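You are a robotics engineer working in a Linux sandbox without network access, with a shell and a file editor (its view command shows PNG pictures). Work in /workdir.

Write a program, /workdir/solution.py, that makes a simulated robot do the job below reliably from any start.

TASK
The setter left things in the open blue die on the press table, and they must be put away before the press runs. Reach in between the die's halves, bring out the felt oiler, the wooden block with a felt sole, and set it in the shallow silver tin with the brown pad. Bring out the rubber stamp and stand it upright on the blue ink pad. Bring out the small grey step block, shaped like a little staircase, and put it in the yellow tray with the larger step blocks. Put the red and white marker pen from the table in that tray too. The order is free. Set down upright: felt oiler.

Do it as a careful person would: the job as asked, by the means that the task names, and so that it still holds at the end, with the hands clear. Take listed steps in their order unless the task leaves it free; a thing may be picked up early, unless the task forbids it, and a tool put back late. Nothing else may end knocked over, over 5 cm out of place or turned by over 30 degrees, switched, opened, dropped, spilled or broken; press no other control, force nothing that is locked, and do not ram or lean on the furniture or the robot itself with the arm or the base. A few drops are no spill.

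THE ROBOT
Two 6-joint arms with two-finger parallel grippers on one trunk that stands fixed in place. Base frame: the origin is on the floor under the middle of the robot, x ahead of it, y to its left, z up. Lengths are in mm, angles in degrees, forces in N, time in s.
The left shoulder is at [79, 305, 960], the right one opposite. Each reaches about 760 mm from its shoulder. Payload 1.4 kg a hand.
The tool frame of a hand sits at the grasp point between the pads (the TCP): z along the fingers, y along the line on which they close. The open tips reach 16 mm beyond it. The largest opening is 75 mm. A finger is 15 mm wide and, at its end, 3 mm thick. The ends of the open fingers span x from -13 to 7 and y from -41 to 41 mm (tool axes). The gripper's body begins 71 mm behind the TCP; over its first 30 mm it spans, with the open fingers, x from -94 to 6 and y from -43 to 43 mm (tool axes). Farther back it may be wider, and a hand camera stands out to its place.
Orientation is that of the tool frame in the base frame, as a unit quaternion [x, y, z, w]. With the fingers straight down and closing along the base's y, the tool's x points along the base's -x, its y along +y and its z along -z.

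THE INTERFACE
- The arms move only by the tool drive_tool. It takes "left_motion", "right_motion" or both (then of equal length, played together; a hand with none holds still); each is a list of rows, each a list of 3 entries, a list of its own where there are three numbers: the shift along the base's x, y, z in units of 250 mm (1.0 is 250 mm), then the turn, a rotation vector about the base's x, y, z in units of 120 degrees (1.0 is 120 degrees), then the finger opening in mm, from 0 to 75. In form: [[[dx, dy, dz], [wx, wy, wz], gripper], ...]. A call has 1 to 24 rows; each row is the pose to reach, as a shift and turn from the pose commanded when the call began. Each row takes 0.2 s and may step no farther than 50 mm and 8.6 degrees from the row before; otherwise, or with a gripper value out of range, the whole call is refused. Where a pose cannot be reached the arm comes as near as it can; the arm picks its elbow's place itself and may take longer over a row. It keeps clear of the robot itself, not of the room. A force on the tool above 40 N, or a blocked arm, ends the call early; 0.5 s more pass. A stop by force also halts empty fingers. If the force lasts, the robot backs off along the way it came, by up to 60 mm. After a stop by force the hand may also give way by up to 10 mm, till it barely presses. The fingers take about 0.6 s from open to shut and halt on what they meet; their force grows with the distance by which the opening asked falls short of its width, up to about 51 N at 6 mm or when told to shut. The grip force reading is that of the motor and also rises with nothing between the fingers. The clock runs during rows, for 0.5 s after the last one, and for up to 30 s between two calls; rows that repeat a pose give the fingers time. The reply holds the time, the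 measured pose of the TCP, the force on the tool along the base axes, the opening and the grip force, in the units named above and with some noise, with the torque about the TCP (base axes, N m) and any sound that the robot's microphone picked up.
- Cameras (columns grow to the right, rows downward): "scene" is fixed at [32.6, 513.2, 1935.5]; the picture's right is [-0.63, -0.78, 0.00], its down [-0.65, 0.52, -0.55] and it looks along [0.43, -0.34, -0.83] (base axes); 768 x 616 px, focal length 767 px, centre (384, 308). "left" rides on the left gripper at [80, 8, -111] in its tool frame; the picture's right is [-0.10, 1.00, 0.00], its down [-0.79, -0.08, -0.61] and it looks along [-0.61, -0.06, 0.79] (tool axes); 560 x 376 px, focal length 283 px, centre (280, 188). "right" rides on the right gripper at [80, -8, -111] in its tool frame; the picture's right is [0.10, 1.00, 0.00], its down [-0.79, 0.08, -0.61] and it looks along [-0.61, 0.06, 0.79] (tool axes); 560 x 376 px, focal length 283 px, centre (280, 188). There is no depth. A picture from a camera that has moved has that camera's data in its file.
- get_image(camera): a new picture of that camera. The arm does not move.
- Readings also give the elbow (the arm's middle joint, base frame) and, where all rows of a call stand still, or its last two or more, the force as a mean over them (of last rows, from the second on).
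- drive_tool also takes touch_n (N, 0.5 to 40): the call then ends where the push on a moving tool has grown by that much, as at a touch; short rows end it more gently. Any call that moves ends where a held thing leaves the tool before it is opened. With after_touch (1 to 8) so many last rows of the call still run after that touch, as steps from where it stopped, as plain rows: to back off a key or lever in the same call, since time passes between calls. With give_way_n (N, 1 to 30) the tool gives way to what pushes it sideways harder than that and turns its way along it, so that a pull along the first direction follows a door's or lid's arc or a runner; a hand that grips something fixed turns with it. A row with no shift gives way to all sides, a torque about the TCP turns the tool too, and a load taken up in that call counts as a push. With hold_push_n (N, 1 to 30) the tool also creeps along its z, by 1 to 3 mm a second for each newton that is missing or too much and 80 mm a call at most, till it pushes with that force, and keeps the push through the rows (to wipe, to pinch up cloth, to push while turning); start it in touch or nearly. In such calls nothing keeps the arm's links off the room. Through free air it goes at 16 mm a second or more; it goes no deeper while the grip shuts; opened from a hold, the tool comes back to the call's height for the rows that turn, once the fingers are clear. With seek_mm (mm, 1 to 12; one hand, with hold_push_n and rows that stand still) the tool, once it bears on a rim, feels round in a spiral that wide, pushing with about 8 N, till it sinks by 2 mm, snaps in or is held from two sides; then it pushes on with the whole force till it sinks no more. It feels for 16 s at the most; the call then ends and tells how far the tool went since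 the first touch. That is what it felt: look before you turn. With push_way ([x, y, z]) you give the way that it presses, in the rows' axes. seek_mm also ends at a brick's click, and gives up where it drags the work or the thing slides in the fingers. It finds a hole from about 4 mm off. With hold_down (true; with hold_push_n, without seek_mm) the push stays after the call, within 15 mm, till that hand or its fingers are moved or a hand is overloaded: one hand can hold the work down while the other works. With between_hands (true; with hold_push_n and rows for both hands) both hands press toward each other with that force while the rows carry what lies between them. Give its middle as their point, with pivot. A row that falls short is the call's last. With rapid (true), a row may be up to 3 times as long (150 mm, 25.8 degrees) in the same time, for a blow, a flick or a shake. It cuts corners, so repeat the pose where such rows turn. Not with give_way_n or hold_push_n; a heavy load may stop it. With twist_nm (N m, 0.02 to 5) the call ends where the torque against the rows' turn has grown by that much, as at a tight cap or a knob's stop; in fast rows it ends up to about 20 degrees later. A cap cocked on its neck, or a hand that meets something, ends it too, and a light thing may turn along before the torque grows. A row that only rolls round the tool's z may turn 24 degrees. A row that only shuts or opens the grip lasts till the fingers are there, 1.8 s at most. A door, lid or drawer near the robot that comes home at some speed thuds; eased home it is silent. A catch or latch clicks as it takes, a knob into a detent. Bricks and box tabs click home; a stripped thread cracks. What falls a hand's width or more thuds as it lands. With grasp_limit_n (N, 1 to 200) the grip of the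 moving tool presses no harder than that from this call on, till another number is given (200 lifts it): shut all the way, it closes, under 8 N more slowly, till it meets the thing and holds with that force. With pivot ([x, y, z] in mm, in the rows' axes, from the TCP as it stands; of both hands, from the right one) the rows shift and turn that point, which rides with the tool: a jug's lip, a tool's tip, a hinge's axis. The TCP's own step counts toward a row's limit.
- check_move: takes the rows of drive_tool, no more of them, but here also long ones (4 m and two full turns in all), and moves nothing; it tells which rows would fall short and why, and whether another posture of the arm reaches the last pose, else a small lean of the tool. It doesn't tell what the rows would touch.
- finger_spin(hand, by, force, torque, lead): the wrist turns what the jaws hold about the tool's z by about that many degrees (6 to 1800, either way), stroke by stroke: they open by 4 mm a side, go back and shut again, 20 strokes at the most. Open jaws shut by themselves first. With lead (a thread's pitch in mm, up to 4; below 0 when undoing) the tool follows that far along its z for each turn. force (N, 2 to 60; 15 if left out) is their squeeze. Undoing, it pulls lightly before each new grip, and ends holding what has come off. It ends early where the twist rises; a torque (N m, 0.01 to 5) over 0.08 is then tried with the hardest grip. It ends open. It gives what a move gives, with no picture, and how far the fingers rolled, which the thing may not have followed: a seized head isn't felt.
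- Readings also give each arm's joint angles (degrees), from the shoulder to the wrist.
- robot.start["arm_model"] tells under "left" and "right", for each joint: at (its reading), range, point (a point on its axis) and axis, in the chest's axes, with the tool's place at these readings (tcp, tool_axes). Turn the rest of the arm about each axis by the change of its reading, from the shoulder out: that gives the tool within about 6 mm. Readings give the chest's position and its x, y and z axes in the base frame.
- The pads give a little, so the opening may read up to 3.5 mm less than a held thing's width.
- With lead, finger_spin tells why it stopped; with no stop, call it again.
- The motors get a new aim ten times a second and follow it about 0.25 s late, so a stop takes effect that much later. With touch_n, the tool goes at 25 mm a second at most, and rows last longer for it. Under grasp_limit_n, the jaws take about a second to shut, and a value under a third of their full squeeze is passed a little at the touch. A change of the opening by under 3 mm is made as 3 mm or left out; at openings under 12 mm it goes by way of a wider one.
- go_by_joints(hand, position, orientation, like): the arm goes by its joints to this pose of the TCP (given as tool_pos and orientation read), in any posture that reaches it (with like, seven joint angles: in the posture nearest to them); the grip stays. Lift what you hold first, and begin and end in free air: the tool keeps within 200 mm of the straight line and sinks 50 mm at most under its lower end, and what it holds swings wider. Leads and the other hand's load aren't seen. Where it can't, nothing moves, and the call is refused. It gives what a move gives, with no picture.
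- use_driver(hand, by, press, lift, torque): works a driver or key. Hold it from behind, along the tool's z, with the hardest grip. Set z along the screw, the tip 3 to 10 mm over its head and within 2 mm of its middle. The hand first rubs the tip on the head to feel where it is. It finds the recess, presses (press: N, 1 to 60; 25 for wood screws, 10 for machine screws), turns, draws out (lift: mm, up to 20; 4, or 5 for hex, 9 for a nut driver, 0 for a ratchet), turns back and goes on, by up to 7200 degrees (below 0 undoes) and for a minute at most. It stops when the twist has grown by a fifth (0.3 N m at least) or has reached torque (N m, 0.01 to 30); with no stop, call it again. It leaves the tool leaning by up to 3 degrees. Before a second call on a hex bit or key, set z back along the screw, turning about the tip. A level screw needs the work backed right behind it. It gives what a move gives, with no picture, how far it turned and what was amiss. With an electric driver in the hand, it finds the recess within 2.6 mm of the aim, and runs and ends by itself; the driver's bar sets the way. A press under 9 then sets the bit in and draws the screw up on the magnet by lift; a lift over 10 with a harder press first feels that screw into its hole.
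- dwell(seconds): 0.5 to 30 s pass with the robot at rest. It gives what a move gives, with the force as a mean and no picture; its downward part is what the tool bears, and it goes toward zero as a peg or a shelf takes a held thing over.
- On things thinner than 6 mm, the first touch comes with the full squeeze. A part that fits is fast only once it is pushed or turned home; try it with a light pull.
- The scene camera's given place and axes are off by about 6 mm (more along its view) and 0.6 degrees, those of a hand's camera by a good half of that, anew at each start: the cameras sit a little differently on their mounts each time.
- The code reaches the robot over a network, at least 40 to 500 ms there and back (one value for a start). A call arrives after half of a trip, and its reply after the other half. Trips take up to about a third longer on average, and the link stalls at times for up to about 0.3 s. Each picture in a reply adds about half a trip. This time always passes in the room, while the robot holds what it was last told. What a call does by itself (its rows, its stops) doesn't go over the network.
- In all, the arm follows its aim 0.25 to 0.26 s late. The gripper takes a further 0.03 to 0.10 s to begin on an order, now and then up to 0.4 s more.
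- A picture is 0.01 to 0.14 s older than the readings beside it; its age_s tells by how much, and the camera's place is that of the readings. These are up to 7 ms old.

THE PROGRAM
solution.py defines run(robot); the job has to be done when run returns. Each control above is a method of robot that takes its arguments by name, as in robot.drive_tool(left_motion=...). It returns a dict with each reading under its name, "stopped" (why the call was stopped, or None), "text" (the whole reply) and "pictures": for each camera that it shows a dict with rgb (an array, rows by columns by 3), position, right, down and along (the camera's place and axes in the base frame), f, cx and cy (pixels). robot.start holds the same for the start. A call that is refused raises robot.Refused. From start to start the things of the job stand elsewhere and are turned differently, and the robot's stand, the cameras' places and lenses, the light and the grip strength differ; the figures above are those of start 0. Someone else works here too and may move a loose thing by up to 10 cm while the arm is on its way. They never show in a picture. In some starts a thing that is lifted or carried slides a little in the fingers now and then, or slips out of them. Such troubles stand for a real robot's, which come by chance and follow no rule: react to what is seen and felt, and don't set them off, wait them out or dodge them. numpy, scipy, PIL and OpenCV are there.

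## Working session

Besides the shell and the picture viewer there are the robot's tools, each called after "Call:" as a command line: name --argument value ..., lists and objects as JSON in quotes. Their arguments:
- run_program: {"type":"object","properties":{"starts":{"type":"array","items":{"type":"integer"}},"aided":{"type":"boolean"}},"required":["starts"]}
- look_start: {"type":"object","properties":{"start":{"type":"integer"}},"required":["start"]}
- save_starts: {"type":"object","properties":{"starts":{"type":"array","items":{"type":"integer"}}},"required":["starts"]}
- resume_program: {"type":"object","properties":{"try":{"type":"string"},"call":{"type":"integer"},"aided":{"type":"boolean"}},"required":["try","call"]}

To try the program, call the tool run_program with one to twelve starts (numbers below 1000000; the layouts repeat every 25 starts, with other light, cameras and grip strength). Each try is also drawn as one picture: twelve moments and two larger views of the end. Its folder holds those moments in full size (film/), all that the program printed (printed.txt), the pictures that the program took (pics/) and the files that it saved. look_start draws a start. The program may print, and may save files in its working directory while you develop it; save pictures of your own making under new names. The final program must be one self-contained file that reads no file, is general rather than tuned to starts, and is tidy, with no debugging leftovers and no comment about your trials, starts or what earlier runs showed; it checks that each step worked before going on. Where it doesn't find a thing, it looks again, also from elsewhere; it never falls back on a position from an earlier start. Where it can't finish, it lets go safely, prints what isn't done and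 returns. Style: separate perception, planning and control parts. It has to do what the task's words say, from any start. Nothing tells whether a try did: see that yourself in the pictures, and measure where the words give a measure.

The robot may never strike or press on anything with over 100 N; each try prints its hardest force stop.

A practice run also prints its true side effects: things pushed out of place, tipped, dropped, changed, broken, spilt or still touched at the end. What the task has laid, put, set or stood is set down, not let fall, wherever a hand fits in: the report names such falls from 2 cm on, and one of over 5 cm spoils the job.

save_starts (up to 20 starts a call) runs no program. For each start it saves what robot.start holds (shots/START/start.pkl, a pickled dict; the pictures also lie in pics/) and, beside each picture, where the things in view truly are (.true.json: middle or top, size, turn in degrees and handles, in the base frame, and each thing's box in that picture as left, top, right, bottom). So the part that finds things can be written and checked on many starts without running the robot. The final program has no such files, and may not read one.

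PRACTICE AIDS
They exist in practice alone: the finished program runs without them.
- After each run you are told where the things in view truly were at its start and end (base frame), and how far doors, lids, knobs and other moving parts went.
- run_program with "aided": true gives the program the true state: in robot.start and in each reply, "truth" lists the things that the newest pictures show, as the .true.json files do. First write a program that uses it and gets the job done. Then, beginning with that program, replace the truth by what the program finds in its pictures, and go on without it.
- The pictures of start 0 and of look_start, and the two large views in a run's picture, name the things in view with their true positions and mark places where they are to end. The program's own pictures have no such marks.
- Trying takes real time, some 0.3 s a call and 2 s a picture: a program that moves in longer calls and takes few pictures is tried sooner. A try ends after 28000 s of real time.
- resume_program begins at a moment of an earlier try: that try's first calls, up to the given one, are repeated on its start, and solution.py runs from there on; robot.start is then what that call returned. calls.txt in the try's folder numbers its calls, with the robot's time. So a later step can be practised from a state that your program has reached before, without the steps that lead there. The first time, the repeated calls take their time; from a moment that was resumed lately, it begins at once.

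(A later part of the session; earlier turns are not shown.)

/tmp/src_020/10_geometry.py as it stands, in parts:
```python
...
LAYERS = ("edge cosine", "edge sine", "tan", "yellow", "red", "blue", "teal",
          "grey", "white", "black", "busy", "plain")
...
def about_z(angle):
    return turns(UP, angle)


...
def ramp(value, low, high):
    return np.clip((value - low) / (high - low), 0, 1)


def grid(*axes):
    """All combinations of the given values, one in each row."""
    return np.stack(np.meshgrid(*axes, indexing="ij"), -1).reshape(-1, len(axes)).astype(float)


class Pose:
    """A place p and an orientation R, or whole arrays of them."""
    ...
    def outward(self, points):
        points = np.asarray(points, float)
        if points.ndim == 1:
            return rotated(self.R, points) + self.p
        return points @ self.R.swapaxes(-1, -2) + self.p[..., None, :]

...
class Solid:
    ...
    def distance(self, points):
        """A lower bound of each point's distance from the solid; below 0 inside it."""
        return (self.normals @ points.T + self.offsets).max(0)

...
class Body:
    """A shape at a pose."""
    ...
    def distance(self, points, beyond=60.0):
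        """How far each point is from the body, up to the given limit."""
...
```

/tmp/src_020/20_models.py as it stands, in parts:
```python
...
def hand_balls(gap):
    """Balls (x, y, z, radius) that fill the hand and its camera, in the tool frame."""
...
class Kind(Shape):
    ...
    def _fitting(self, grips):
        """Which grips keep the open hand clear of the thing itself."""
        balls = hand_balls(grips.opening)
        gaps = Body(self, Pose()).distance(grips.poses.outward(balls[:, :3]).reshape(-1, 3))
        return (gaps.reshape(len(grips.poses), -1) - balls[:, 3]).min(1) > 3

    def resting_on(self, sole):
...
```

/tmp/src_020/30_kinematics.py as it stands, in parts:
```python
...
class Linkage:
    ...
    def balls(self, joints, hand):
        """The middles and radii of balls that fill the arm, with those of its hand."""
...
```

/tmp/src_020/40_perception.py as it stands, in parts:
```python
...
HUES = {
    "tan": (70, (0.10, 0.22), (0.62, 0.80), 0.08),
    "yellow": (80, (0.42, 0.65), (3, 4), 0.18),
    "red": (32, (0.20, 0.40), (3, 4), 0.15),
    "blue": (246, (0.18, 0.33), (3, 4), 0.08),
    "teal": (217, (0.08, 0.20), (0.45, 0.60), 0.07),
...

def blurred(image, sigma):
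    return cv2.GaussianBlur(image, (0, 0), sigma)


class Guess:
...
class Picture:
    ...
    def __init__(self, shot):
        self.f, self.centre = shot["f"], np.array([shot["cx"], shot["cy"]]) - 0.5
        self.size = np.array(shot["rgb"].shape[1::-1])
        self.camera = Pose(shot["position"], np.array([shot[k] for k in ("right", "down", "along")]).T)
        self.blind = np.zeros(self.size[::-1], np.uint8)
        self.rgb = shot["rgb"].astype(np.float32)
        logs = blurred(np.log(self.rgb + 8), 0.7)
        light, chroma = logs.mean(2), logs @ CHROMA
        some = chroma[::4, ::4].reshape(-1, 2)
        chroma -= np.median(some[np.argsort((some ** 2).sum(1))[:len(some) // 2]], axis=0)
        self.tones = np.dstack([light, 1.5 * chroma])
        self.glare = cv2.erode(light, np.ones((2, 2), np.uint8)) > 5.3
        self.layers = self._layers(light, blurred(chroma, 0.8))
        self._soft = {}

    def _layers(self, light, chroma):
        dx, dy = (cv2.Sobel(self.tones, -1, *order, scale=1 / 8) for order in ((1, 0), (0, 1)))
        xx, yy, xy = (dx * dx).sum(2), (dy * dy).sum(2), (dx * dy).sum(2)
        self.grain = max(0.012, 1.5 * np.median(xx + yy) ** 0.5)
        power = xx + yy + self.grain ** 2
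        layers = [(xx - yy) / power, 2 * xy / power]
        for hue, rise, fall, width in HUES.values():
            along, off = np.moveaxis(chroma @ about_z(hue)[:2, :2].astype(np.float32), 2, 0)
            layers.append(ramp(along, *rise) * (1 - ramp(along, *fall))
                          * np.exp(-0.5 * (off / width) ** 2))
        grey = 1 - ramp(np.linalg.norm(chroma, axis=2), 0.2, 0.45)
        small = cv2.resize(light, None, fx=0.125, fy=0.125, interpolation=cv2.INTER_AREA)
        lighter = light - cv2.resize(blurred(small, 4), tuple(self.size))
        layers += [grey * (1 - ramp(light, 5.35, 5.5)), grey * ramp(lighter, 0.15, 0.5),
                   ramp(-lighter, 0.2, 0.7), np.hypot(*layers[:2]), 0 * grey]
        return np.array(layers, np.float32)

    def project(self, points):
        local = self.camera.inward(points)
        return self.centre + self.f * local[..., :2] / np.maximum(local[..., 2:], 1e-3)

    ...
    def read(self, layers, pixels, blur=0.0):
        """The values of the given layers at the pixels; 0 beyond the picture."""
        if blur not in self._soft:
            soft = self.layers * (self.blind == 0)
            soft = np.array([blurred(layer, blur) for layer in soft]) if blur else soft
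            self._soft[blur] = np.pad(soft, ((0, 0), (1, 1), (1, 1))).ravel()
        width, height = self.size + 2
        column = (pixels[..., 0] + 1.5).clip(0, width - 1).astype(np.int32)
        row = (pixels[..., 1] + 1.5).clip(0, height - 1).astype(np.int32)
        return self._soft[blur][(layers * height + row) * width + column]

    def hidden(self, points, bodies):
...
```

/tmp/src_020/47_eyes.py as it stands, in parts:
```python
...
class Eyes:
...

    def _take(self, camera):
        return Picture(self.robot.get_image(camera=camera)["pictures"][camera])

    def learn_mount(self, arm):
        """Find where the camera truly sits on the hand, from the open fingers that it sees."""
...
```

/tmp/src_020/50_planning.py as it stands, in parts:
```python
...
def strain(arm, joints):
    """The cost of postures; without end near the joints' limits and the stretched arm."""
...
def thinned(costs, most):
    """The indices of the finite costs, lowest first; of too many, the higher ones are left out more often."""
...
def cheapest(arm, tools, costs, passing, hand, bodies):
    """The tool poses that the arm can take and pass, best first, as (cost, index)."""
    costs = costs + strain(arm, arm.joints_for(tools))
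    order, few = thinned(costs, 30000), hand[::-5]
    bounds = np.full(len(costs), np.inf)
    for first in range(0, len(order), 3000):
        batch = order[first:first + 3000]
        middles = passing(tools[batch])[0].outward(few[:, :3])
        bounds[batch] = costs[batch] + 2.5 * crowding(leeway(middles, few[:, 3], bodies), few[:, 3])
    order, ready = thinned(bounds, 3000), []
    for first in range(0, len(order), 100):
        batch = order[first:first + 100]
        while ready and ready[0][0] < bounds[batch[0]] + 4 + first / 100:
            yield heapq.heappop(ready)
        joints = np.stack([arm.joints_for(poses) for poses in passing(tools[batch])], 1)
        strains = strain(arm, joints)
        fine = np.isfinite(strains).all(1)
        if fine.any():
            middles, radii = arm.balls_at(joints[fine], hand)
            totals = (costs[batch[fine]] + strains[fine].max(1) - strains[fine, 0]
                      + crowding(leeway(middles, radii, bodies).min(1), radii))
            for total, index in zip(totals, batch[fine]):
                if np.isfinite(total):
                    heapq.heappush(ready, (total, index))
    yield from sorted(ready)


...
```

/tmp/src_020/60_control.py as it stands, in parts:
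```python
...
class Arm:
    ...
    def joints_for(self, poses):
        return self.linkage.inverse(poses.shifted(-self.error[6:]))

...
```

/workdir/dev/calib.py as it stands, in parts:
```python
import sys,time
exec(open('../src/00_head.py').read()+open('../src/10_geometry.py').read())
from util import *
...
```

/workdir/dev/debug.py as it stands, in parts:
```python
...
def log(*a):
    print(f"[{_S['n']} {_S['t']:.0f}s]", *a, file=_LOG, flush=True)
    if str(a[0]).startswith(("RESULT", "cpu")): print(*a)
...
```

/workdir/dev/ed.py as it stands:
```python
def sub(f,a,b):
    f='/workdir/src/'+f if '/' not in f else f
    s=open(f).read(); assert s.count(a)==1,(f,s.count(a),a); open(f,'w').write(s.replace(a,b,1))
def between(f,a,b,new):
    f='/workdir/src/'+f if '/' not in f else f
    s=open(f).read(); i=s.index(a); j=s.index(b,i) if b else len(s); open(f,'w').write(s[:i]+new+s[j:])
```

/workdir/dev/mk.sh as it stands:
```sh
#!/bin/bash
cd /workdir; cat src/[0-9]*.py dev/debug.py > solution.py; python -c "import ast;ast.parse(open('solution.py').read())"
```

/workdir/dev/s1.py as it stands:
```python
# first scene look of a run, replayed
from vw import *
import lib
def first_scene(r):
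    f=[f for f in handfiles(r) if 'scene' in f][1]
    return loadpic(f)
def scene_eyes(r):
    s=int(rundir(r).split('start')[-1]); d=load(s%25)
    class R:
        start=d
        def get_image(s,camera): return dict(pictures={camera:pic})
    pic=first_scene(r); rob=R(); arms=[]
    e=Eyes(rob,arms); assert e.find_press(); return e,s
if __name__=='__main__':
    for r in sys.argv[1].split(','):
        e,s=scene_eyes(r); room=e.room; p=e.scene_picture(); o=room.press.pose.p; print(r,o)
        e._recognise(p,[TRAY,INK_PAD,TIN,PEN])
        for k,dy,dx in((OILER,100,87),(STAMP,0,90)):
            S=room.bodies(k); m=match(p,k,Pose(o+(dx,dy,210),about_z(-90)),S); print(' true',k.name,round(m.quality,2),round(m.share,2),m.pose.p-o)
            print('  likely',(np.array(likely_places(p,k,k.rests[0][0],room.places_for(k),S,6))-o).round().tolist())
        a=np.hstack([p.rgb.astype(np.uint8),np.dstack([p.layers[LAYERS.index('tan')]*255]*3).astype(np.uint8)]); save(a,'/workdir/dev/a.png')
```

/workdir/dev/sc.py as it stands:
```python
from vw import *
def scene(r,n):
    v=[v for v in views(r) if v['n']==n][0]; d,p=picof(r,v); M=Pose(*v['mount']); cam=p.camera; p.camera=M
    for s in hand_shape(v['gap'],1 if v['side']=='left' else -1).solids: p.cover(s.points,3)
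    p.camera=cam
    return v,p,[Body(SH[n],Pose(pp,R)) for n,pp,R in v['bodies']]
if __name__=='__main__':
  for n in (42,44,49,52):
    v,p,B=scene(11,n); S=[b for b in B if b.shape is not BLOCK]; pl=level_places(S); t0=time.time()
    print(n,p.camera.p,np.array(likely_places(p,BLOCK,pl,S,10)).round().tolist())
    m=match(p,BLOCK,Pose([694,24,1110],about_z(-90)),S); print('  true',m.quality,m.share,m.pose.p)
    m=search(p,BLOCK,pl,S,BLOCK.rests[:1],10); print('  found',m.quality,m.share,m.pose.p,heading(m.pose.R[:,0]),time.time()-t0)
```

View /workdir/dev/a.png

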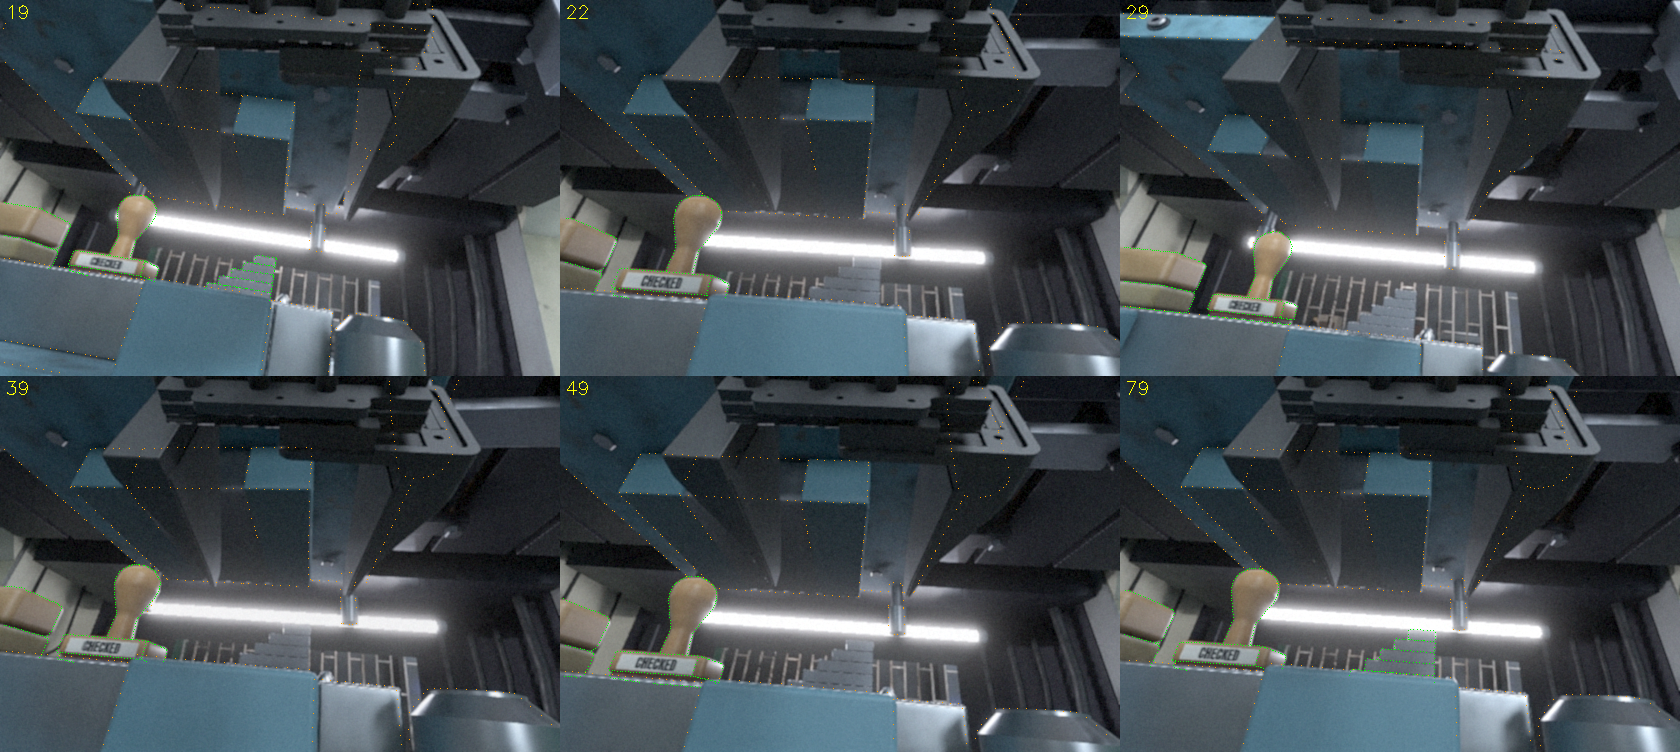

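```bash
cd /workdir/dev; export OMP_NUM_THREADS=1 OPENBLAS_NUM_THREADS=1; python - <<'E'
from ed import *
P='40_perception.py'
sub(P,'''def blurred(image, sigma):
    return cv2.GaussianBlur(image, (0, 0), sigma)
''','''def blurred(image, sigma):
    image = np.asarray(image, np.float32)
    return cv2.GaussianBlur(image, (0, 0), sigma) if sigma else image
''')
sub(P,'''        self.rgb = shot["rgb"].astype(np.float32)
        logs = blurred(np.log(self.rgb + 8), 0.7)
''','''        self.rgb = shot["rgb"]
        logs = blurred(np.log(np.float32(self.rgb) + 8), 0.7)
''')
sub(P,'''        self.layers = self._layers(light, blurred(chroma, 0.8))
''','''        self.layers = [np.int8(np.rint(127 * layer)) for layer in self._layers(light, blurred(chroma, 0.8))]
''')
between(P,'    def _layers(self, light, chroma):','    def project(self','''    def _edge_layers(self):
        dx, dy = (cv2.Sobel(self.tones, -1, *order, scale=1 / 8) for order in ((1, 0), (0, 1)))
        xx, yy, xy = (dx * dx).sum(2), (dy * dy).sum(2), (dx * dy).sum(2)
        self.grain = max(0.012, 1.5 * float(np.median(xx + yy)) ** 0.5)
        power = xx + yy + self.grain ** 2
        return (xx - yy) / power, 2 * xy / power

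    def _layers(self, light, chroma):
        """The maps that LAYERS names, with values from -1 to 1."""
        edges = self._edge_layers()
        yield from edges
        for hue, rise, fall, width in HUES.values():
            along, off = np.moveaxis(chroma @ about_z(hue)[:2, :2].astype(np.float32), 2, 0)
            yield ramp(along, *rise) * (1 - ramp(along, *fall)) * np.exp(-0.5 * (off / width) ** 2)
        grey = 1 - ramp(np.linalg.norm(chroma, axis=2), 0.2, 0.45)
        small = cv2.resize(light, None, fx=0.125, fy=0.125, interpolation=cv2.INTER_AREA)
        lighter = light - cv2.resize(blurred(small, 4), tuple(self.size))
        yield grey * (1 - ramp(light, 5.35, 5.5))
        yield grey * ramp(lighter, 0.15, 0.5)
        yield ramp(-lighter, 0.2, 0.7)
        yield np.hypot(*edges)
        yield 0 * grey

''')
sub(P,'''            soft = self.layers * (self.blind == 0)
            soft = np.array([blurred(layer, blur) for layer in soft]) if blur else soft
            self._soft[blur] = np.pad(soft, ((0, 0), (1, 1), (1, 1))).ravel()
''','''            self._soft[blur] = np.ravel([np.pad(np.int8(np.rint(blurred(layer * (self.blind == 0), blur))), 1)
                                         for layer in self.layers])
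''')
sub(P,'''        return self._soft[blur][(layers * height + row) * width + column]
''','''        return self._soft[blur][(layers * height + row) * width + column] / np.float32(127)
''')
sub(P,'''        self._soft = {}

    def read(''','''        self.unload()

    def unload(self):
        """Drop the blurred maps; they are made anew when they are needed."""
        self._soft = {}

    def read(''')
sub('47_eyes.py','''    def _take(self, camera):
''','''    def _take(self, camera):
        if self.newest_picture:
            self.newest_picture.unload()
''')
sub('10_geometry.py','''def grid(*axes):''','''def batches(items, size):
    return (items[first:first + size] for first in range(0, len(items), size))


def grid(*axes):''')
sub('20_models.py','''        balls = hand_balls(grips.opening)
        gaps = Body(self, Pose()).distance(grips.poses.outward(balls[:, :3]).reshape(-1, 3))
        return (gaps.reshape(len(grips.poses), -1) - balls[:, 3]).min(1) > 3
''','''        body = Body(self, Pose())
        return np.all([body.distance(grips.poses.outward(ball[:3])) > ball[3] + 3
                       for ball in hand_balls(grips.opening)], axis=0)
''')
sub('50_planning.py','''    costs = costs + strain(arm, arm.joints_for(tools))
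    order, few = thinned(costs, 30000), hand[::-5]
    bounds = np.full(len(costs), np.inf)
    for first in range(0, len(order), 3000):
        batch = order[first:first + 3000]
''','''    if not len(tools):
        return
    costs = costs + np.concatenate([strain(arm, arm.joints_for(batch)) for batch in batches(tools, 8000)])
    few, bounds = hand[::-5], np.full(len(costs), np.inf)
    for batch in batches(thinned(costs, 30000), 3000):
''')
sub('50_planning.py','''    order, ready = thinned(bounds, 3000), []
    for first in range(0, len(order), 100):
        batch = order[first:first + 100]
        while ready and ready[0][0] < bounds[batch[0]] + 4 + first / 100:
''','''    ready = []
    for slack, batch in enumerate(batches(thinned(bounds, 3000), 100), start=4):
        while ready and ready[0][0] < bounds[batch[0]] + slack:
''')
E
sed -i 's/p.layers\[LAYERS.index(.tan.)\]\*255/p.layers[LAYERS.index("tan")].astype(int)*2/' s1.py
timeout 300 python mem2.py | grep -v -E "see|miss|large"
```

```text
libs (77, 77)
import now 9 peak 12 (103, 96)
press now 13 peak 58 (157, 152)
scene now 47 peak 56 (157, 157)
scene2 now 59 peak 68 (171, 171)
small step block now 61 peak 73 (172, 173)
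marker pen now 61 peak 68 (172, 173)
felt oiler now 61 peak 86 (188, 173)
rubber stamp now 61 peak 104 (208, 184)
views now 61 peak 63 (208, 184)
```

```bash
cd /workdir/dev; export OMP_NUM_THREADS=1 OPENBLAS_NUM_THREADS=1; ((time timeout 500 python rp.py 13:0 q) 2>&1 | tail -8; timeout 400 python s1.py 19:109 2>&1 | cut -c1-200 | grep -E "see|true") & (timeout 400 python tp.py "[0,7]" 2>&1 | cut -c1-200 | tail -30 > /tmp/tp.txt; timeout 400 python b2.py 21:212,19:114 | cut -c1-100 >> /tmp/tp.txt) ; wait; cat /tmp/tp.txt
```

```text
small step block 4 missed 0 median [1.9 2.1 0.3] p90 [3.2 3.4 1. ] max [3.4 3.8 1.4]
marker pen 3 missed 0 median [0.4 0.7 0.4] p90 [4.4 2.  0.6] max [5.4 2.4 0.6]
felt oiler 5 missed 3 median [3.2 0.7 1.8] p90 [3.8 1.1 2.8] max [4.  1.1 3. ]
rubber stamp 8 missed 3 median [2.7 1.  1.4] p90 [5.1 3.  2.1] max [6.6 4.2 2.2]

real	1m1.816s
user	0m56.756s
sys	0m0.546s
  see yellow tray 0.89 1.0
  see ink pad 0.89 1.0
  see oil tin 0.98 1.0
  see marker pen 0.91 1.0
 true felt oiler 0.9 1.0 [ 86.4 100.1 210. ]
 true rubber stamp 0.86 1.0 [ 89.5   0.4 210. ]
start 0 [650. 280. 900.] 4
   block 0 tier 0 left 44 lean 84 24 to [427.  56. 918.] [ 43.   7. 105.   2.] [ 74.  54. 104.  33.] 3s
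   pen 0 tier 0 left 31 lean 28 28 to [524.  50. 907.] [ 66.  54. 110.  89.] [ 71.  45.  83. -60.] 4s
   oiler 1 tier 0 left 39 lean 82 82 to [397. 700. 900.] [44. 10. 81. -1.] [108. -34.  24. -17.] 3s
   oiler 0 tier 0 left 12 lean 35 35 to [440. 450. 910.] [ 63.  50. 114.  39.] [ 90.  54. 122.  64.] 0s
   stamp 1 tier 0 left 26 lean 85 85 to [412. 715. 900.] [40. 11. 92.  0.] [121. -51.  62.  -3.] 4s
   stamp 0 tier 0 left 5 lean 35 35 to [387. 274. 914.] [59. 46. 87. -4.] [113.  46. 115.  43.] 0s
start 7 [ 650. -220.  900.] 4
   block 0 tier 0 right 40 lean 84 14 to [ 431. -428.  919.] [54.  2. 86. -0.] [79. 59. 89. -5.] 3s
   pen 0 tier 0 right 30 lean 28 28 to [ 522. -450.  905.] [ 69.  48. 103.  73.] [ 85.  42. 102.  71.] 4s
   oiler 1 tier 0 right 42 lean 88 88 to [397. 200. 900.] [ 38.   4. 110.   1.] [ 94. -46. 144.   3.] 2s
   oiler 0 tier 0 left 10 lean 30 30 to [420. -43. 910.] [115.  36. 107.  32.] [ 72.  46.  79. -21.] 0s
   stamp 1 tier 0 right 29 lean 85 85 to [ 412. -715.  900.] [36. 13. 92.  0.] [119. -50.  55.  -3.] 4s
   stamp 0 tier 0 right 6 lean 35 35 to [ 436. -242.  914.] [58. 46. 97. 10.] [ 97.  52.  61. -52.] 0s
19:114 18 die reg 0.57 grain 0.084 [67.5 67.3] [28.9 34.9 24.7]
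21:212 43 die reg 0.57 grain 0.084 [70.8 66.5] [50.6 36.3 34.2]
21:212 54 die reg 0.58 grain 0.079 [69.1 69.5] [36.5 22.5 34.6]
21:212 73 die reg 0.59 grain 0.079 [71.6 74.2] [48.  38.4 35.8]
21:212 33 die reg 0.59 grain 0.079 [72.5 70.2] [56.3 37.9 34.1]
19:114 39 die reg 0.60 grain 0.083 [69.2 68.4] [34.5 20.1 39.5]
19:114 52 die reg 0.61 grain 0.080 [69.9 71.6] [39.9 34.9 31.5]
21:212 26 die reg 0.61 grain 0.077 [70.3 75.2] [38.1 28.9 34.7]
19:114 25 die reg 0.62 grain 0.085 [68.  66.2] [38.6 32.3 32.8]
21:212 59 die reg 0.65 grain 0.062 [77.  78.4] [23.  17.1 38. ]
19:114 44 die reg 0.68 grain 0.046 [68.4 68.3] [22.7  5.1 31.3]
19:114 57 die reg 0.68 grain 0.047 [67.3 68.1] [21.2  6.6 33.2]
21:212 13 die reg 0.70 grain 0.063 [75.7 73.6] [26.2  8.4 37.9]
19:114 30 die reg 0.71 grain 0.047 [70.2 68.5] [28.2  6.9 30.1]
19:114 13 die reg 0.71 grain 0.043 [69.6 69.3] [24.8 12.3 33.7]
19:114 183 none reg 0.66 grain 0.054 [22.2 17.8] [17.2 27.9 38.9]
19:114 97 none reg 0.80 grain 0.036 [24.5 26.1] [47.  40.1  nan]
```

```bash
cd /workdir; bash dev/mk.sh; rm -rf /tmp/src_022; cp -r src /tmp/src_022
```

```text
(no output)
```

Call:
run_program --starts '[225,226,227,228,229,232,233,237]'

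```text
start 225: the program ran to its end; ended at 517 s after 187 calls; force stops 0; side effects: none; picture: runs/022_start225/film.png
truly, at the start (base frame, mm): felt oiler middle [737.0, 380.0, 1133.0], turned -90.0 degrees; rubber stamp middle [740.0, 280.0, 1149.0], turned -90.0 degrees; ink pad top [387.0, 274.0, 914.0], turned -69.0 degrees; small step block middle [740.0, 170.0, 1127.0], turned -90.0 degrees; parts tray middle [450.0, 50.0, 937.0], turned -90.0 degrees; marker pen middle [578.0, 415.0, 909.0], turned -79.0 degrees; ink pad middle [421.0, 287.0, 908.0], turned -69.0 degrees; oil pad tin middle [440.0, 450.0, 908.0], turned -90.0 degrees; large step block middle [400.0, 87.0, 924.0], turned -95.0 degrees; large step block middle [400.0, 12.0, 924.0], turned -91.0 degrees; large step block middle [480.0, 87.0, 924.0], turned -81.0 degrees; large step block middle [480.0, 12.0, 924.0], turned -83.0 degrees; spanner middle [670.0, -530.0, 904.0], turned -82.0 degrees; clamp nut middle [662.0, 622.0, 946.0], turned -90.0 degrees
truly, at the end (base frame, mm): felt oiler middle [443.0, 449.0, 935.0], turned -90.0 degrees; oil tin top [440.0, 450.0, 904.0], turned -90.0 degrees; rubber stamp middle [390.0, 276.0, 953.0], turned -69.0 degrees; ink pad top [387.0, 274.0, 914.0], turned -69.0 degrees; small step block middle [453.0, 67.0, 924.0], turned -107.0 degrees; parts tray middle [450.0, 50.0, 937.0], turned -90.0 degrees; marker pen middle [523.0, 46.0, 914.0], turned 90.0 degrees; oil pad tin middle [440.0, 450.0, 908.0], turned -90.0 degrees; ink pad middle [421.0, 287.0, 908.0], turned -69.0 degrees
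truly, parts that move: die lifter pad slides from 0 (shut) to 52 (open) mm: -0 at the start, -0 to -0 on the way, -0 at the end
RESULT small step block True
RESULT marker pen True
RESULT felt oiler True
RESULT rubber stamp True
All four things are put away.
cpu 127.88848240799999 real 856.7900772094727 MB 204

start 226: the program ran to its end; ended at 521 s after 222 calls; force stops 0; side effects: none; picture: runs/022_start226/film.png
truly, at the start (base frame, mm): felt oiler middle [737.0, 380.0, 1133.0], turned -90.0 degrees; oil tin top [440.0, 450.0, 904.0], turned -90.0 degrees; rubber stamp middle [740.0, 280.0, 1149.0], turned -90.0 degrees; ink pad top [412.0, 252.0, 914.0], turned -29.0 degrees; small step block middle [740.0, 170.0, 1127.0], turned -90.0 degrees; parts tray middle [450.0, 50.0, 937.0], turned -90.0 degrees; marker pen middle [597.0, 249.0, 909.0], turned -73.0 degrees; ink pad middle [429.0, 284.0, 908.0], turned -29.0 degrees; large step block middle [400.0, 87.0, 924.0], turned -95.0 degrees; oil pad tin middle [440.0, 450.0, 908.0], turned -90.0 degrees; large step block middle [480.0, 87.0, 924.0], turned -81.0 degrees; large step block middle [400.0, 12.0, 924.0], turned -91.0 degrees; large step block middle [480.0, 12.0, 924.0], turned -83.0 degrees; spanner middle [670.0, -530.0, 904.0], turned -82.0 degrees
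truly, at the end (base frame, mm): felt oiler middle [441.0, 448.0, 935.0], turned -91.0 degrees; rubber stamp middle [414.0, 246.0, 953.0], turned 153.0 degrees; ink pad top [412.0, 252.0, 914.0], turned -29.0 degrees; small step block middle [444.0, 93.0, 920.0], turned -99.0 degrees; parts tray middle [450.0, 51.0, 937.0], turned -90.0 degrees; marker pen middle [529.0, 51.0, 913.0], turned -75.0 degrees; oil pad tin middle [440.0, 450.0, 908.0], turned -90.0 degrees; ink pad middle [429.0, 284.0, 908.0], turned -29.0 degrees
truly, parts that move: die lifter pad slides from 0 (shut) to 52 (open) mm: -0 at the start, -0 to -0 on the way, -0 at the end
RESULT small step block True
Setback: the fingers missed the marker pen.
RESULT marker pen True
RESULT felt oiler True
RESULT rubber stamp True
All four things are put away.
cpu 131.340956681 real 852.5062305927277 MB 206

start 227: the program ran to its end; ended at 494 s after 203 calls; force stops 0; side effects: none; picture: runs/022_start227/film.png
truly, at the start (base frame, mm): felt oiler middle [687.0, 230.0, 1133.0], turned -90.0 degrees; oil tin top [381.0, 268.0, 904.0], turned -173.0 degrees; rubber stamp middle [690.0, 130.0, 1149.0], turned -90.0 degrees; ink pad top [382.0, 136.0, 914.0], turned -180.0 degrees; small step block middle [690.0, 20.0, 1127.0], turned -90.0 degrees; parts tray middle [400.0, -100.0, 937.0], turned -90.0 degrees; marker pen middle [536.0, 87.0, 909.0], turned 128.0 degrees; oil pad tin middle [381.0, 268.0, 908.0], turned -173.0 degrees; ink pad middle [382.0, 100.0, 908.0], turned -180.0 degrees; large step block middle [350.0, -138.0, 924.0], turned -91.0 degrees; clamp nut middle [612.0, 472.0, 946.0], turned -90.0 degrees; front die strap middle [612.0, 490.0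, 928.0], turned -90.0 degrees; large step block middle [430.0, -138.0, 924.0], turned -83.0 degrees; large step block middle [350.0, -63.0, 924.0], turned -95.0 degrees; large step block middle [430.0, -63.0, 924.0], turned -81.0 degrees; front heel block middle [612.0, 555.0, 909.0], turned -90.0 degrees
truly, at the end (base frame, mm): felt oiler middle [386.0, 266.0, 935.0], turned -173.0 degrees; rubber stamp middle [385.0, 138.0, 953.0], turned -179.0 degrees; ink pad top [382.0, 136.0, 914.0], turned 180.0 degrees; small step block middle [386.0, -100.0, 920.0], turned -85.0 degrees; parts tray middle [400.0, -100.0, 937.0], turned -90.0 degrees; marker pen middle [479.0, -105.0, 913.0], turned 90.0 degrees; oil pad tin middle [381.0, 268.0, 908.0], turned -173.0 degrees
truly, parts that move: die lifter pad slides from 0 (shut) to 52 (open) mm: -0 at the start, -0 to -0 on the way, -0 at the end
RESULT small step block True
RESULT marker pen True
RESULT felt oiler True
RESULT rubber stamp True
All four things are put away.
cpu 121.35588314099999 real 835.0137498378754 MB 204

start 228: the program ran to its end; ended at 501 s after 201 calls; force stops 0; side effects: none; picture: runs/022_start228/film.png
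truly, at the start (base frame, mm): felt oiler middle [687.0, 230.0, 1133.0], turned -90.0 degrees; oil tin top [415.0, 329.0, 904.0], turned 2.0 degrees; rubber stamp middle [690.0, 130.0, 1149.0], turned -90.0 degrees; ink pad top [355.0, 109.0, 914.0], turned -54.0 degrees; small step block middle [690.0, 20.0, 1127.0], turned -90.0 degrees; parts tray middle [393.0, -103.0, 937.0], turned -79.0 degrees; marker pen middle [520.0, 189.0, 909.0], turned -107.0 degrees; oil pad tin middle [415.0, 329.0, 908.0], turned 2.0 degrees; ink pad middle [385.0, 130.0, 908.0], turned -54.0 degrees; large step block middle [351.0, -149.0, 924.0], turned -81.0 degrees; clamp nut middle [612.0, 472.0, 946.0], turned -90.0 degrees; front die strap middle [612.0, 490.0, 928.0], turned -90.0 degrees; large step block middle [429.0, -134.0, 924.0], turned -72.0 degrees; large step block middle [337.0, -75.0, 924.0], turned -84.0 degrees; large step block middle [416.0, -61.0, 924.0], turned -71.0 degrees; front heel block middle [612.0, 555.0, 909.0], turned -90.0 degrees
truly, at the end (base frame, mm): felt oiler middle [415.0, 329.0, 935.0], turned -178.0 degrees; oil tin top [416.0, 329.0, 904.0], turned 2.0 degrees; rubber stamp middle [360.0, 107.0, 953.0], turned -57.0 degrees; ink pad top [356.0, 109.0, 914.0], turned -54.0 degrees; small step block middle [392.0, -107.0, 920.0], turned -127.0 degrees; parts tray middle [393.0, -103.0, 937.0], turned -79.0 degrees; marker pen middle [474.0, -92.0, 913.0], turned 100.0 degrees; oil pad tin middle [416.0, 329.0, 908.0], turned 2.0 degrees
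truly, parts that move: die lifter pad slides from 0 (shut) to 52 (open) mm: -0 at the start, -0 to -0 on the way, -0 at the end
RESULT small step block True
RESULT marker pen True
RESULT felt oiler True
RESULT rubber stamp True
All four things are put away.
cpu 128.150883276 real 831.366447687149 MB 208

start 229: the program ran to its end; ended at 528 s after 219 calls; force stops 0; side effects: none; picture: runs/022_start229/film.png
truly, at the start (base frame, mm): felt oiler middle [737.0, -120.0, 1133.0], turned -90.0 degrees; oil tin top [443.0, -21.0, 904.0], turned -2.0 degrees; rubber stamp middle [740.0, -220.0, 1149.0], turned -90.0 degrees; ink pad top [404.0, -220.0, 914.0], turned -90.0 degrees; small step block middle [740.0, -330.0, 1127.0], turned -90.0 degrees; parts tray middle [443.0, -469.0, 937.0], turned -100.0 degrees; marker pen middle [554.0, -199.0, 909.0], turned 104.0 degrees; ink pad middle [440.0, -220.0, 908.0], turned -90.0 degrees; large step block middle [479.0, -437.0, 924.0], turned -91.0 degrees; large step block middle [466.0, -511.0, 924.0], turned -92.0 degrees; oil pad tin middle [443.0, -21.0, 908.0], turned -2.0 degrees; front die strap middle [662.0, 140.0, 928.0], turned -90.0 degrees; clamp nut middle [662.0, 122.0, 946.0], turned -90.0 degrees
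truly, at the end (base frame, mm): felt oiler middle [439.0, -23.0, 935.0], turned -3.0 degrees; oil tin top [444.0, -21.0, 904.0], turned -2.0 degrees; rubber stamp middle [409.0, -218.0, 953.0], turned -88.0 degrees; ink pad top [404.0, -220.0, 914.0], turned -90.0 degrees; small step block middle [443.0, -447.0, 920.0], turned -108.0 degrees; parts tray middle [444.0, -469.0, 937.0], turned -100.0 degrees; marker pen middle [531.0, -490.0, 913.0], turned -99.0 degrees; large step block middle [388.0, -498.0, 924.0], turned -101.0 degrees; large step block middle [400.0, -424.0, 924.0], turned -104.0 degrees; large step block middle [467.0, -511.0, 924.0], turned -92.0 degrees; large step block middle [475.0, -434.0, 924.0], turned -96.0 degrees
truly, parts that move: die lifter pad slides from 0 (shut) to 52 (open) mm: -0 at the start, -0 to -0 on the way, -0 at the end
RESULT small step block True
RESULT marker pen True
RESULT felt oiler True
RESULT rubber stamp True
All four things are put away.
cpu 130.793698684 real 903.4132707118988 MB 204

start 232: the program ran to its end; ended at 529 s after 217 calls; force stops 0; side effects: none; picture: runs/022_start232/film.png
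truly, at the start (base frame, mm): felt oiler middle [737.0, -120.0, 1133.0], turned -90.0 degrees; oil tin top [420.0, -43.0, 904.0], turned -155.0 degrees; rubber stamp middle [740.0, -220.0, 1149.0], turned -90.0 degrees; ink pad top [436.0, -242.0, 914.0], turned -1.0 degrees; small step block middle [740.0, -330.0, 1127.0], turned -90.0 degrees; parts tray middle [450.0, -450.0, 937.0], turned -90.0 degrees; marker pen middle [584.0, -230.0, 909.0], turned 114.0 degrees; ink pad middle [437.0, -206.0, 908.0], turned -1.0 degrees; large step block middle [400.0, -413.0, 924.0], turned -95.0 degrees; large step block middle [480.0, -413.0, 924.0], turned -81.0 degrees; large step block middle [400.0, -488.0, 924.0], turned -91.0 degrees; large step block middle [480.0, -488.0, 924.0], turned -83.0 degrees; oil pad tin middle [420.0, -43.0, 908.0], turned -155.0 degrees; strap clamp middle [660.0, 400.0, 910.0], turned -86.0 degrees; front heel block middle [662.0, 205.0, 909.0], turned -90.0 degrees; front die strap middle [662.0, 140.0, 928.0], turned -90.0 degrees
truly, at the end (base frame, mm): felt oiler middle [426.0, -46.0, 935.0], turned 107.0 degrees; rubber stamp middle [438.0, -241.0, 953.0], turned -3.0 degrees; ink pad top [436.0, -242.0, 914.0], turned -1.0 degrees; small step block middle [446.0, -423.0, 920.0], turned -81.0 degrees; parts tray middle [450.0, -450.0, 937.0], turned -90.0 degrees; marker pen middle [530.0, -453.0, 913.0], turned 92.0 degrees; large step block middle [400.0, -488.0, 924.0], turned -91.0 degrees; large step block middle [400.0, -413.0, 924.0], turned -95.0 degrees; large step block middle [480.0, -488.0, 924.0], turned -83.0 degrees; large step block middle [480.0, -412.0, 924.0], turned -81.0 degrees
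truly, parts that move: die lifter pad slides from 0 (shut) to 52 (open) mm: -0 at the start, -0 to -0 on the way, -0 at the end
RESULT small step block True
RESULT marker pen True
RESULT felt oiler True
RESULT rubber stamp True
All four things are put away.
cpu 125.232341143 real 891.5943100452423 MB 203

start 233: the program ran to its end; ended at 573 s after 233 calls; force stops 0; side effects: none; picture: runs/022_start233/film.png
truly, at the start (base frame, mm): felt oiler middle [737.0, -120.0, 1133.0], turned -90.0 degrees; oil tin top [433.0, -42.0, 904.0], turned 66.0 degrees; rubber stamp middle [740.0, -220.0, 1149.0], turned -90.0 degrees; ink pad top [398.0, -227.0, 914.0], turned -103.0 degrees; small step block middle [740.0, -330.0, 1127.0], turned -90.0 degrees; parts tray middle [441.0, -465.0, 937.0], turned -101.0 degrees; marker pen middle [553.0, -154.0, 909.0], turned 95.0 degrees; ink pad middle [433.0, -235.0, 908.0], turned -103.0 degrees; oil pad tin middle [433.0, -42.0, 908.0], turned 66.0 degrees; large step block middle [478.0, -434.0, 924.0], turned -93.0 degrees; large step block middle [463.0, -508.0, 924.0], turned -94.0 degrees; strap clamp middle [660.0, 400.0, 910.0], turned -86.0 degrees; front heel block middle [662.0, 205.0, 909.0], turned -90.0 degrees; front die strap middle [662.0, 140.0, 928.0], turned -90.0 degrees; clamp nut middle [662.0, 122.0, 946.0], turned -90.0 degrees; hex key middle [650.0, 600.0, 902.0], turned -80.0 degrees
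truly, at the end (base frame, mm): felt oiler middle [432.0, -43.0, 935.0], turned -114.0 degrees; oil tin top [433.0, -42.0, 904.0], turned 66.0 degrees; rubber stamp middle [403.0, -227.0, 953.0], turned -102.0 degrees; ink pad top [398.0, -227.0, 914.0], turned -103.0 degrees; small step block middle [435.0, -434.0, 920.0], turned -95.0 degrees; parts tray middle [442.0, -465.0, 937.0], turned -101.0 degrees; marker pen middle [529.0, -490.0, 912.0], turned -101.0 degrees; large step block middle [386.0, -492.0, 924.0], turned -102.0 degrees; large step block middle [401.0, -419.0, 924.0], turned -106.0 degrees; large step block middle [465.0, -508.0, 924.0], turned -94.0 degrees; large step block middle [470.0, -432.0, 924.0], turned -95.0 degrees; ink pad middle [433.0, -235.0, 908.0], turned -103.0 degrees
truly, parts that move: die lifter pad slides from 0 (shut) to 52 (open) mm: -0 at the start, -0 to -0 on the way, -0 at the end
RESULT small step block True
RESULT marker pen True
Setback: the felt oiler slipped out of the fingers.
RESULT felt oiler True
RESULT rubber stamp True
All four things are put away.
cpu 136.052511894 real 932.0340540409088 MB 212

start 237: the program ran to its end; ended at 514 s after 199 calls; force stops 0; side effects: none; picture: runs/022_start237/film.png
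truly, at the start (base frame, mm): felt oiler middle [687.0, 230.0, 1133.0], turned -90.0 degrees; oil tin top [381.0, 308.0, 904.0], turned 73.0 degrees; rubber stamp middle [690.0, 130.0, 1149.0], turned -90.0 degrees; ink pad top [407.0, 149.0, 914.0], turned 96.0 degrees; small step block middle [690.0, 20.0, 1127.0], turned -90.0 degrees; parts tray middle [400.0, -100.0, 937.0], turned -90.0 degrees; marker pen middle [502.0, 146.0, 909.0], turned 79.0 degrees; oil pad tin middle [381.0, 308.0, 908.0], turned 73.0 degrees; ink pad middle [371.0, 145.0, 908.0], turned 96.0 degrees; large step block middle [350.0, -138.0, 924.0], turned -91.0 degrees; clamp nut middle [612.0, 472.0, 946.0], turned -90.0 degrees; front die strap middle [612.0, 490.0, 928.0], turned -90.0 degrees; large step block middle [430.0, -138.0, 924.0], turned -83.0 degrees; large step block middle [350.0, -63.0, 924.0], turned -95.0 degrees; large step block middle [430.0, -63.0, 924.0], turned -81.0 degrees; front heel block middle [612.0, 555.0, 909.0], turned -90.0 degrees
truly, at the end (base frame, mm): felt oiler middle [380.0, 306.0, 935.0], turned -107.0 degrees; rubber stamp middle [412.0, 146.0, 953.0], turned -85.0 degrees; ink pad top [407.0, 149.0, 914.0], turned 96.0 degrees; small step block middle [393.0, -73.0, 920.0], turned -96.0 degrees; parts tray middle [400.0, -100.0, 937.0], turned -90.0 degrees; marker pen middle [477.0, -109.0, 912.0], turned 92.0 degrees; oil pad tin middle [381.0, 308.0, 908.0], turned 73.0 degrees
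truly, parts that move: die lifter pad slides from 0 (shut) to 52 (open) mm: -0 at the start, -0 to -0 on the way, -0 at the end
RESULT small step block True
RESULT marker pen True
RESULT felt oiler True
RESULT rubber stamp True
All four things are put away.
cpu 123.21396064800001 real 864.6373410224915 MB 201
```

```bash
cd /workdir; grep -n -B20 -A16 "SETBACK" runs/022_start226/log.txt | cut -c1-190; echo; grep -n -B8 -A40 "SETBACK" runs/022_start233/log.txt | grep -v "   d " | cut -c1-170
```

```text
124-[56 167s]   settled [0.7 2.5 9.3] [ 0.4 -1.1  0.7]
125-[57 167s]   register 0.74 89 [-0.1 -0.1  0.2  0.1  0.1  0.1  0.1  0.3  0.4]
126-[57 167s]   see yellow tray 0.98 0.48
127-[57 167s]   see ink pad 0.61 0.28
128-[57 167s]   see marker pen 0.99 0.82
129-[57 167s]   view left True err [-0.1  0.8 -0.1  1.   1.5  1.   4.8  4.1  4.7] [('tray', [443.0, 50.0, 938.0]), ('pen', [601.0, 257.0, 910.0])]
130-[58 170s]     d l 5 [586.4 262.9 965.6] 33 F [6.9 1.1 2.5] gap 37.6 
131-[58 170s]   settled [ 1.2 -0.5 -0.2] [ 0.  -0.1  0.3]
132-[59 171s]     d l 6 [597.8 251.9 948.8] 35 F [0.  0.2 1.6] gap 37.6 
133-[60 173s]     d l 5 [595.6 252.2 930.6] 33 F [-5.1  0.2 -0.2] gap 37.6 
134-[61 174s]     d l 4 [596.  252.2 931.2] 33 F [-1.4 -0.3 -0.6] gap 37.6 
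135-[62 176s]     d l 4 [596.1 252.6 934.8] 33 F [-5.2 -0.4 -1.3] gap 37.6 
136-[62 176s]   settled [ 0.4 -0.3 -0.6] [-0.2 -0.3 -0. ]
137-[63 177s]     d l 5 [601.6 250.1 922.6] 34 F [0.3 0.8 2.1] gap 37.6 
138-[63 177s]   lower -0.9 [0.3 0.8 2.1]
139-[64 179s]     d l 4 [602.  250.1 922.8] 34 F [2.7 1.1 5.9] gap 37.6 
140-[64 179s]   lower -0.7 [2.7 1.1 5.9]
141-[64 179s]   grip marker pen tool [602.  250.1 922.8] true None force [2.7 1.1 5.9]
142-[65 181s]     d l 3 [599.3 248.9 916.7] 33 F [-3.5  0.8  1.3] gap 0.0 
143-[65 181s]   gap 0.0 18
144:[65 181s] SETBACK the fingers missed the marker pen
145-[66 182s]     d l 3 [607.9 250.3 921.6] 35 F [-0.9  0.4  2.3] gap 29.9 
146-[67 185s]     d l 9 [573.1 270.4 972.6] 32 F [ 1.1 -0.9 -1.3] gap 30.1 
147-[68 186s]     d l 3 [573.1 270.4 976. ] 32 F [-2.   0.  -2.6] gap 74.5 
148-[69 191s]     d l 20 [ 542.8  266.8 1015.9] 29 F [ 1.4  0.1 -0.6] gap 74.5 
149-[69 191s]   settled [-0.9 -1.9  2.8] [-0.7 -0.9  0.3]
150-[70 191s]   register 0.86 211 [ 0.1 -0.  -0.   0.1  0.1 -0.3 -0.  -0.2  0.1]
151-[70 191s]   see yellow tray 0.77 0.17
152-[70 191s]   miss marker pen 0.0 0.0
153-[70 191s]   see marker pen 0.92 1.0
154-[70 191s]   see felt oiler 0.84 0.11
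155-[70 191s]   view left True err [ 0.   0.8 -0.2  1.2  1.5  0.8  4.9  3.9  5. ] [('pen', [567.0, 207.0, 910.0])]
156-[70 191s] PLAN marker pen 0 left 25.6 [509.3  51.3 906. ] [  4.1  36.4  72.8  51.5  62.4 -81. ] [ 24.9  35.2  72.8  47.9  70.9 -46.2]
157-[71 202s]     d l 22 [ 537.3  271.6 1050.1] 22 F [-4.   0.5 -3.1] gap 38.5 
158-[72 204s]     d l 4 [ 538.2  272.3 1035.7] 20 F [-2.3  0.4 -1.4] gap 38.5 
159-[72 204s]   settled [0.4 0.4 2.2] [ 0.3 -0.5 -0. ]
160-[74 204s]   register 0.77 284 [-0.   0.   0.1 -0.1 -0.1 -0.2  1.3  0.1  1.2]

207-[93 268s]   settled [-1.4  0.9 -1.7] [-0.1  0.5  0.5]
208-[93 268s]   grip felt oiler tool [ 730.8 -116.9 1145.1] true None force [-8.3 -2.6 -2.1]
210-[94 270s]   gap 59.4 60
214-[97 276s]   ! stopped in row 7 (right hand): the held thing left the tool; the commanded pose is now the measured one None []
215:[98 276s] SETBACK the felt oiler slipped out of the fingers
220-[103 291s]   see yellow tray 0.97 1.0
221-[103 291s]   see ink pad 0.98 1.0
222-[103 291s]   see oil tin 1.01 1.0
223-[103 291s]   see marker pen 0.93 0.55
224-[103 291s]   miss felt oiler 0.0 0.0
225-[103 291s]   felt [ 66.2   1.6 -32.5  40.8]
226-[103 291s]   see felt oiler 0.84 1.0
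227-[103 291s]   see rubber stamp 0.93 1.0
228-[103 291s]   see small step block 0.71 0.44
229-[103 291s] PLAN felt oiler 1 right 35.1 [392.3 203.1 900. ] [ 21.4  39.9  49.1  12.1 116.3   5. ] [ 68.5  43.4  90.9 -27.7 142.6  13.3]
232-[105 306s]   settled [-1.2 -0.5  1.2] [-0.1 -0.2  0. ]
233-[106 306s]   register 0.77 292 [-0.1 -0.1 -0.1  0.3  0.3 -0.1  0.  -0.2 -0.5]
234-[106 306s]   felt [ 83.3 -15.5 -35.2  16.5]
235-[106 306s]   see felt oiler 0.95 1.0
236-[106 306s]   see rubber stamp 0.91 1.0
237-[106 306s]   view right True err [ 0.6 -0.4  1.   2.2  2.5 -1.7  1.6  7.7  0.5] [('oiler', [693.0, -123.0, 1133.0]), ('stamp', [739.0, -221.0, 1149.0])]
239-[107 309s]   settled [ 4.1 -2.7 -7.1] [-0.2  0.5 -0.2]
240-[108 309s]   register 0.71 294 [ 0.2 -0.  -0.1  0.1 -0.2 -0.2  0.1  0.2 -0.2]
241-[108 309s]   felt [ 56.8   9.6 -37.8  -9.6]
242-[108 309s]   see felt oiler 0.83 1.0
243-[108 309s]   see rubber stamp 0.86 1.0
244-[108 309s]   view right True err [ 0.7 -0.4  0.9  2.5  2.3 -1.8  2.2  8.1  0.7] [('oiler', [691.0, -123.0, 1133.0]), ('stamp', [737.0, -222.0, 1149.0])]
249-[112 316s]   settled [1.1 0.8 0.9] [ 0.3 -0.2 -0.1]
255-[117 324s]   settled [-2.5 -0.2  9.7] [ 0.3 -0.8  0. ]
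```

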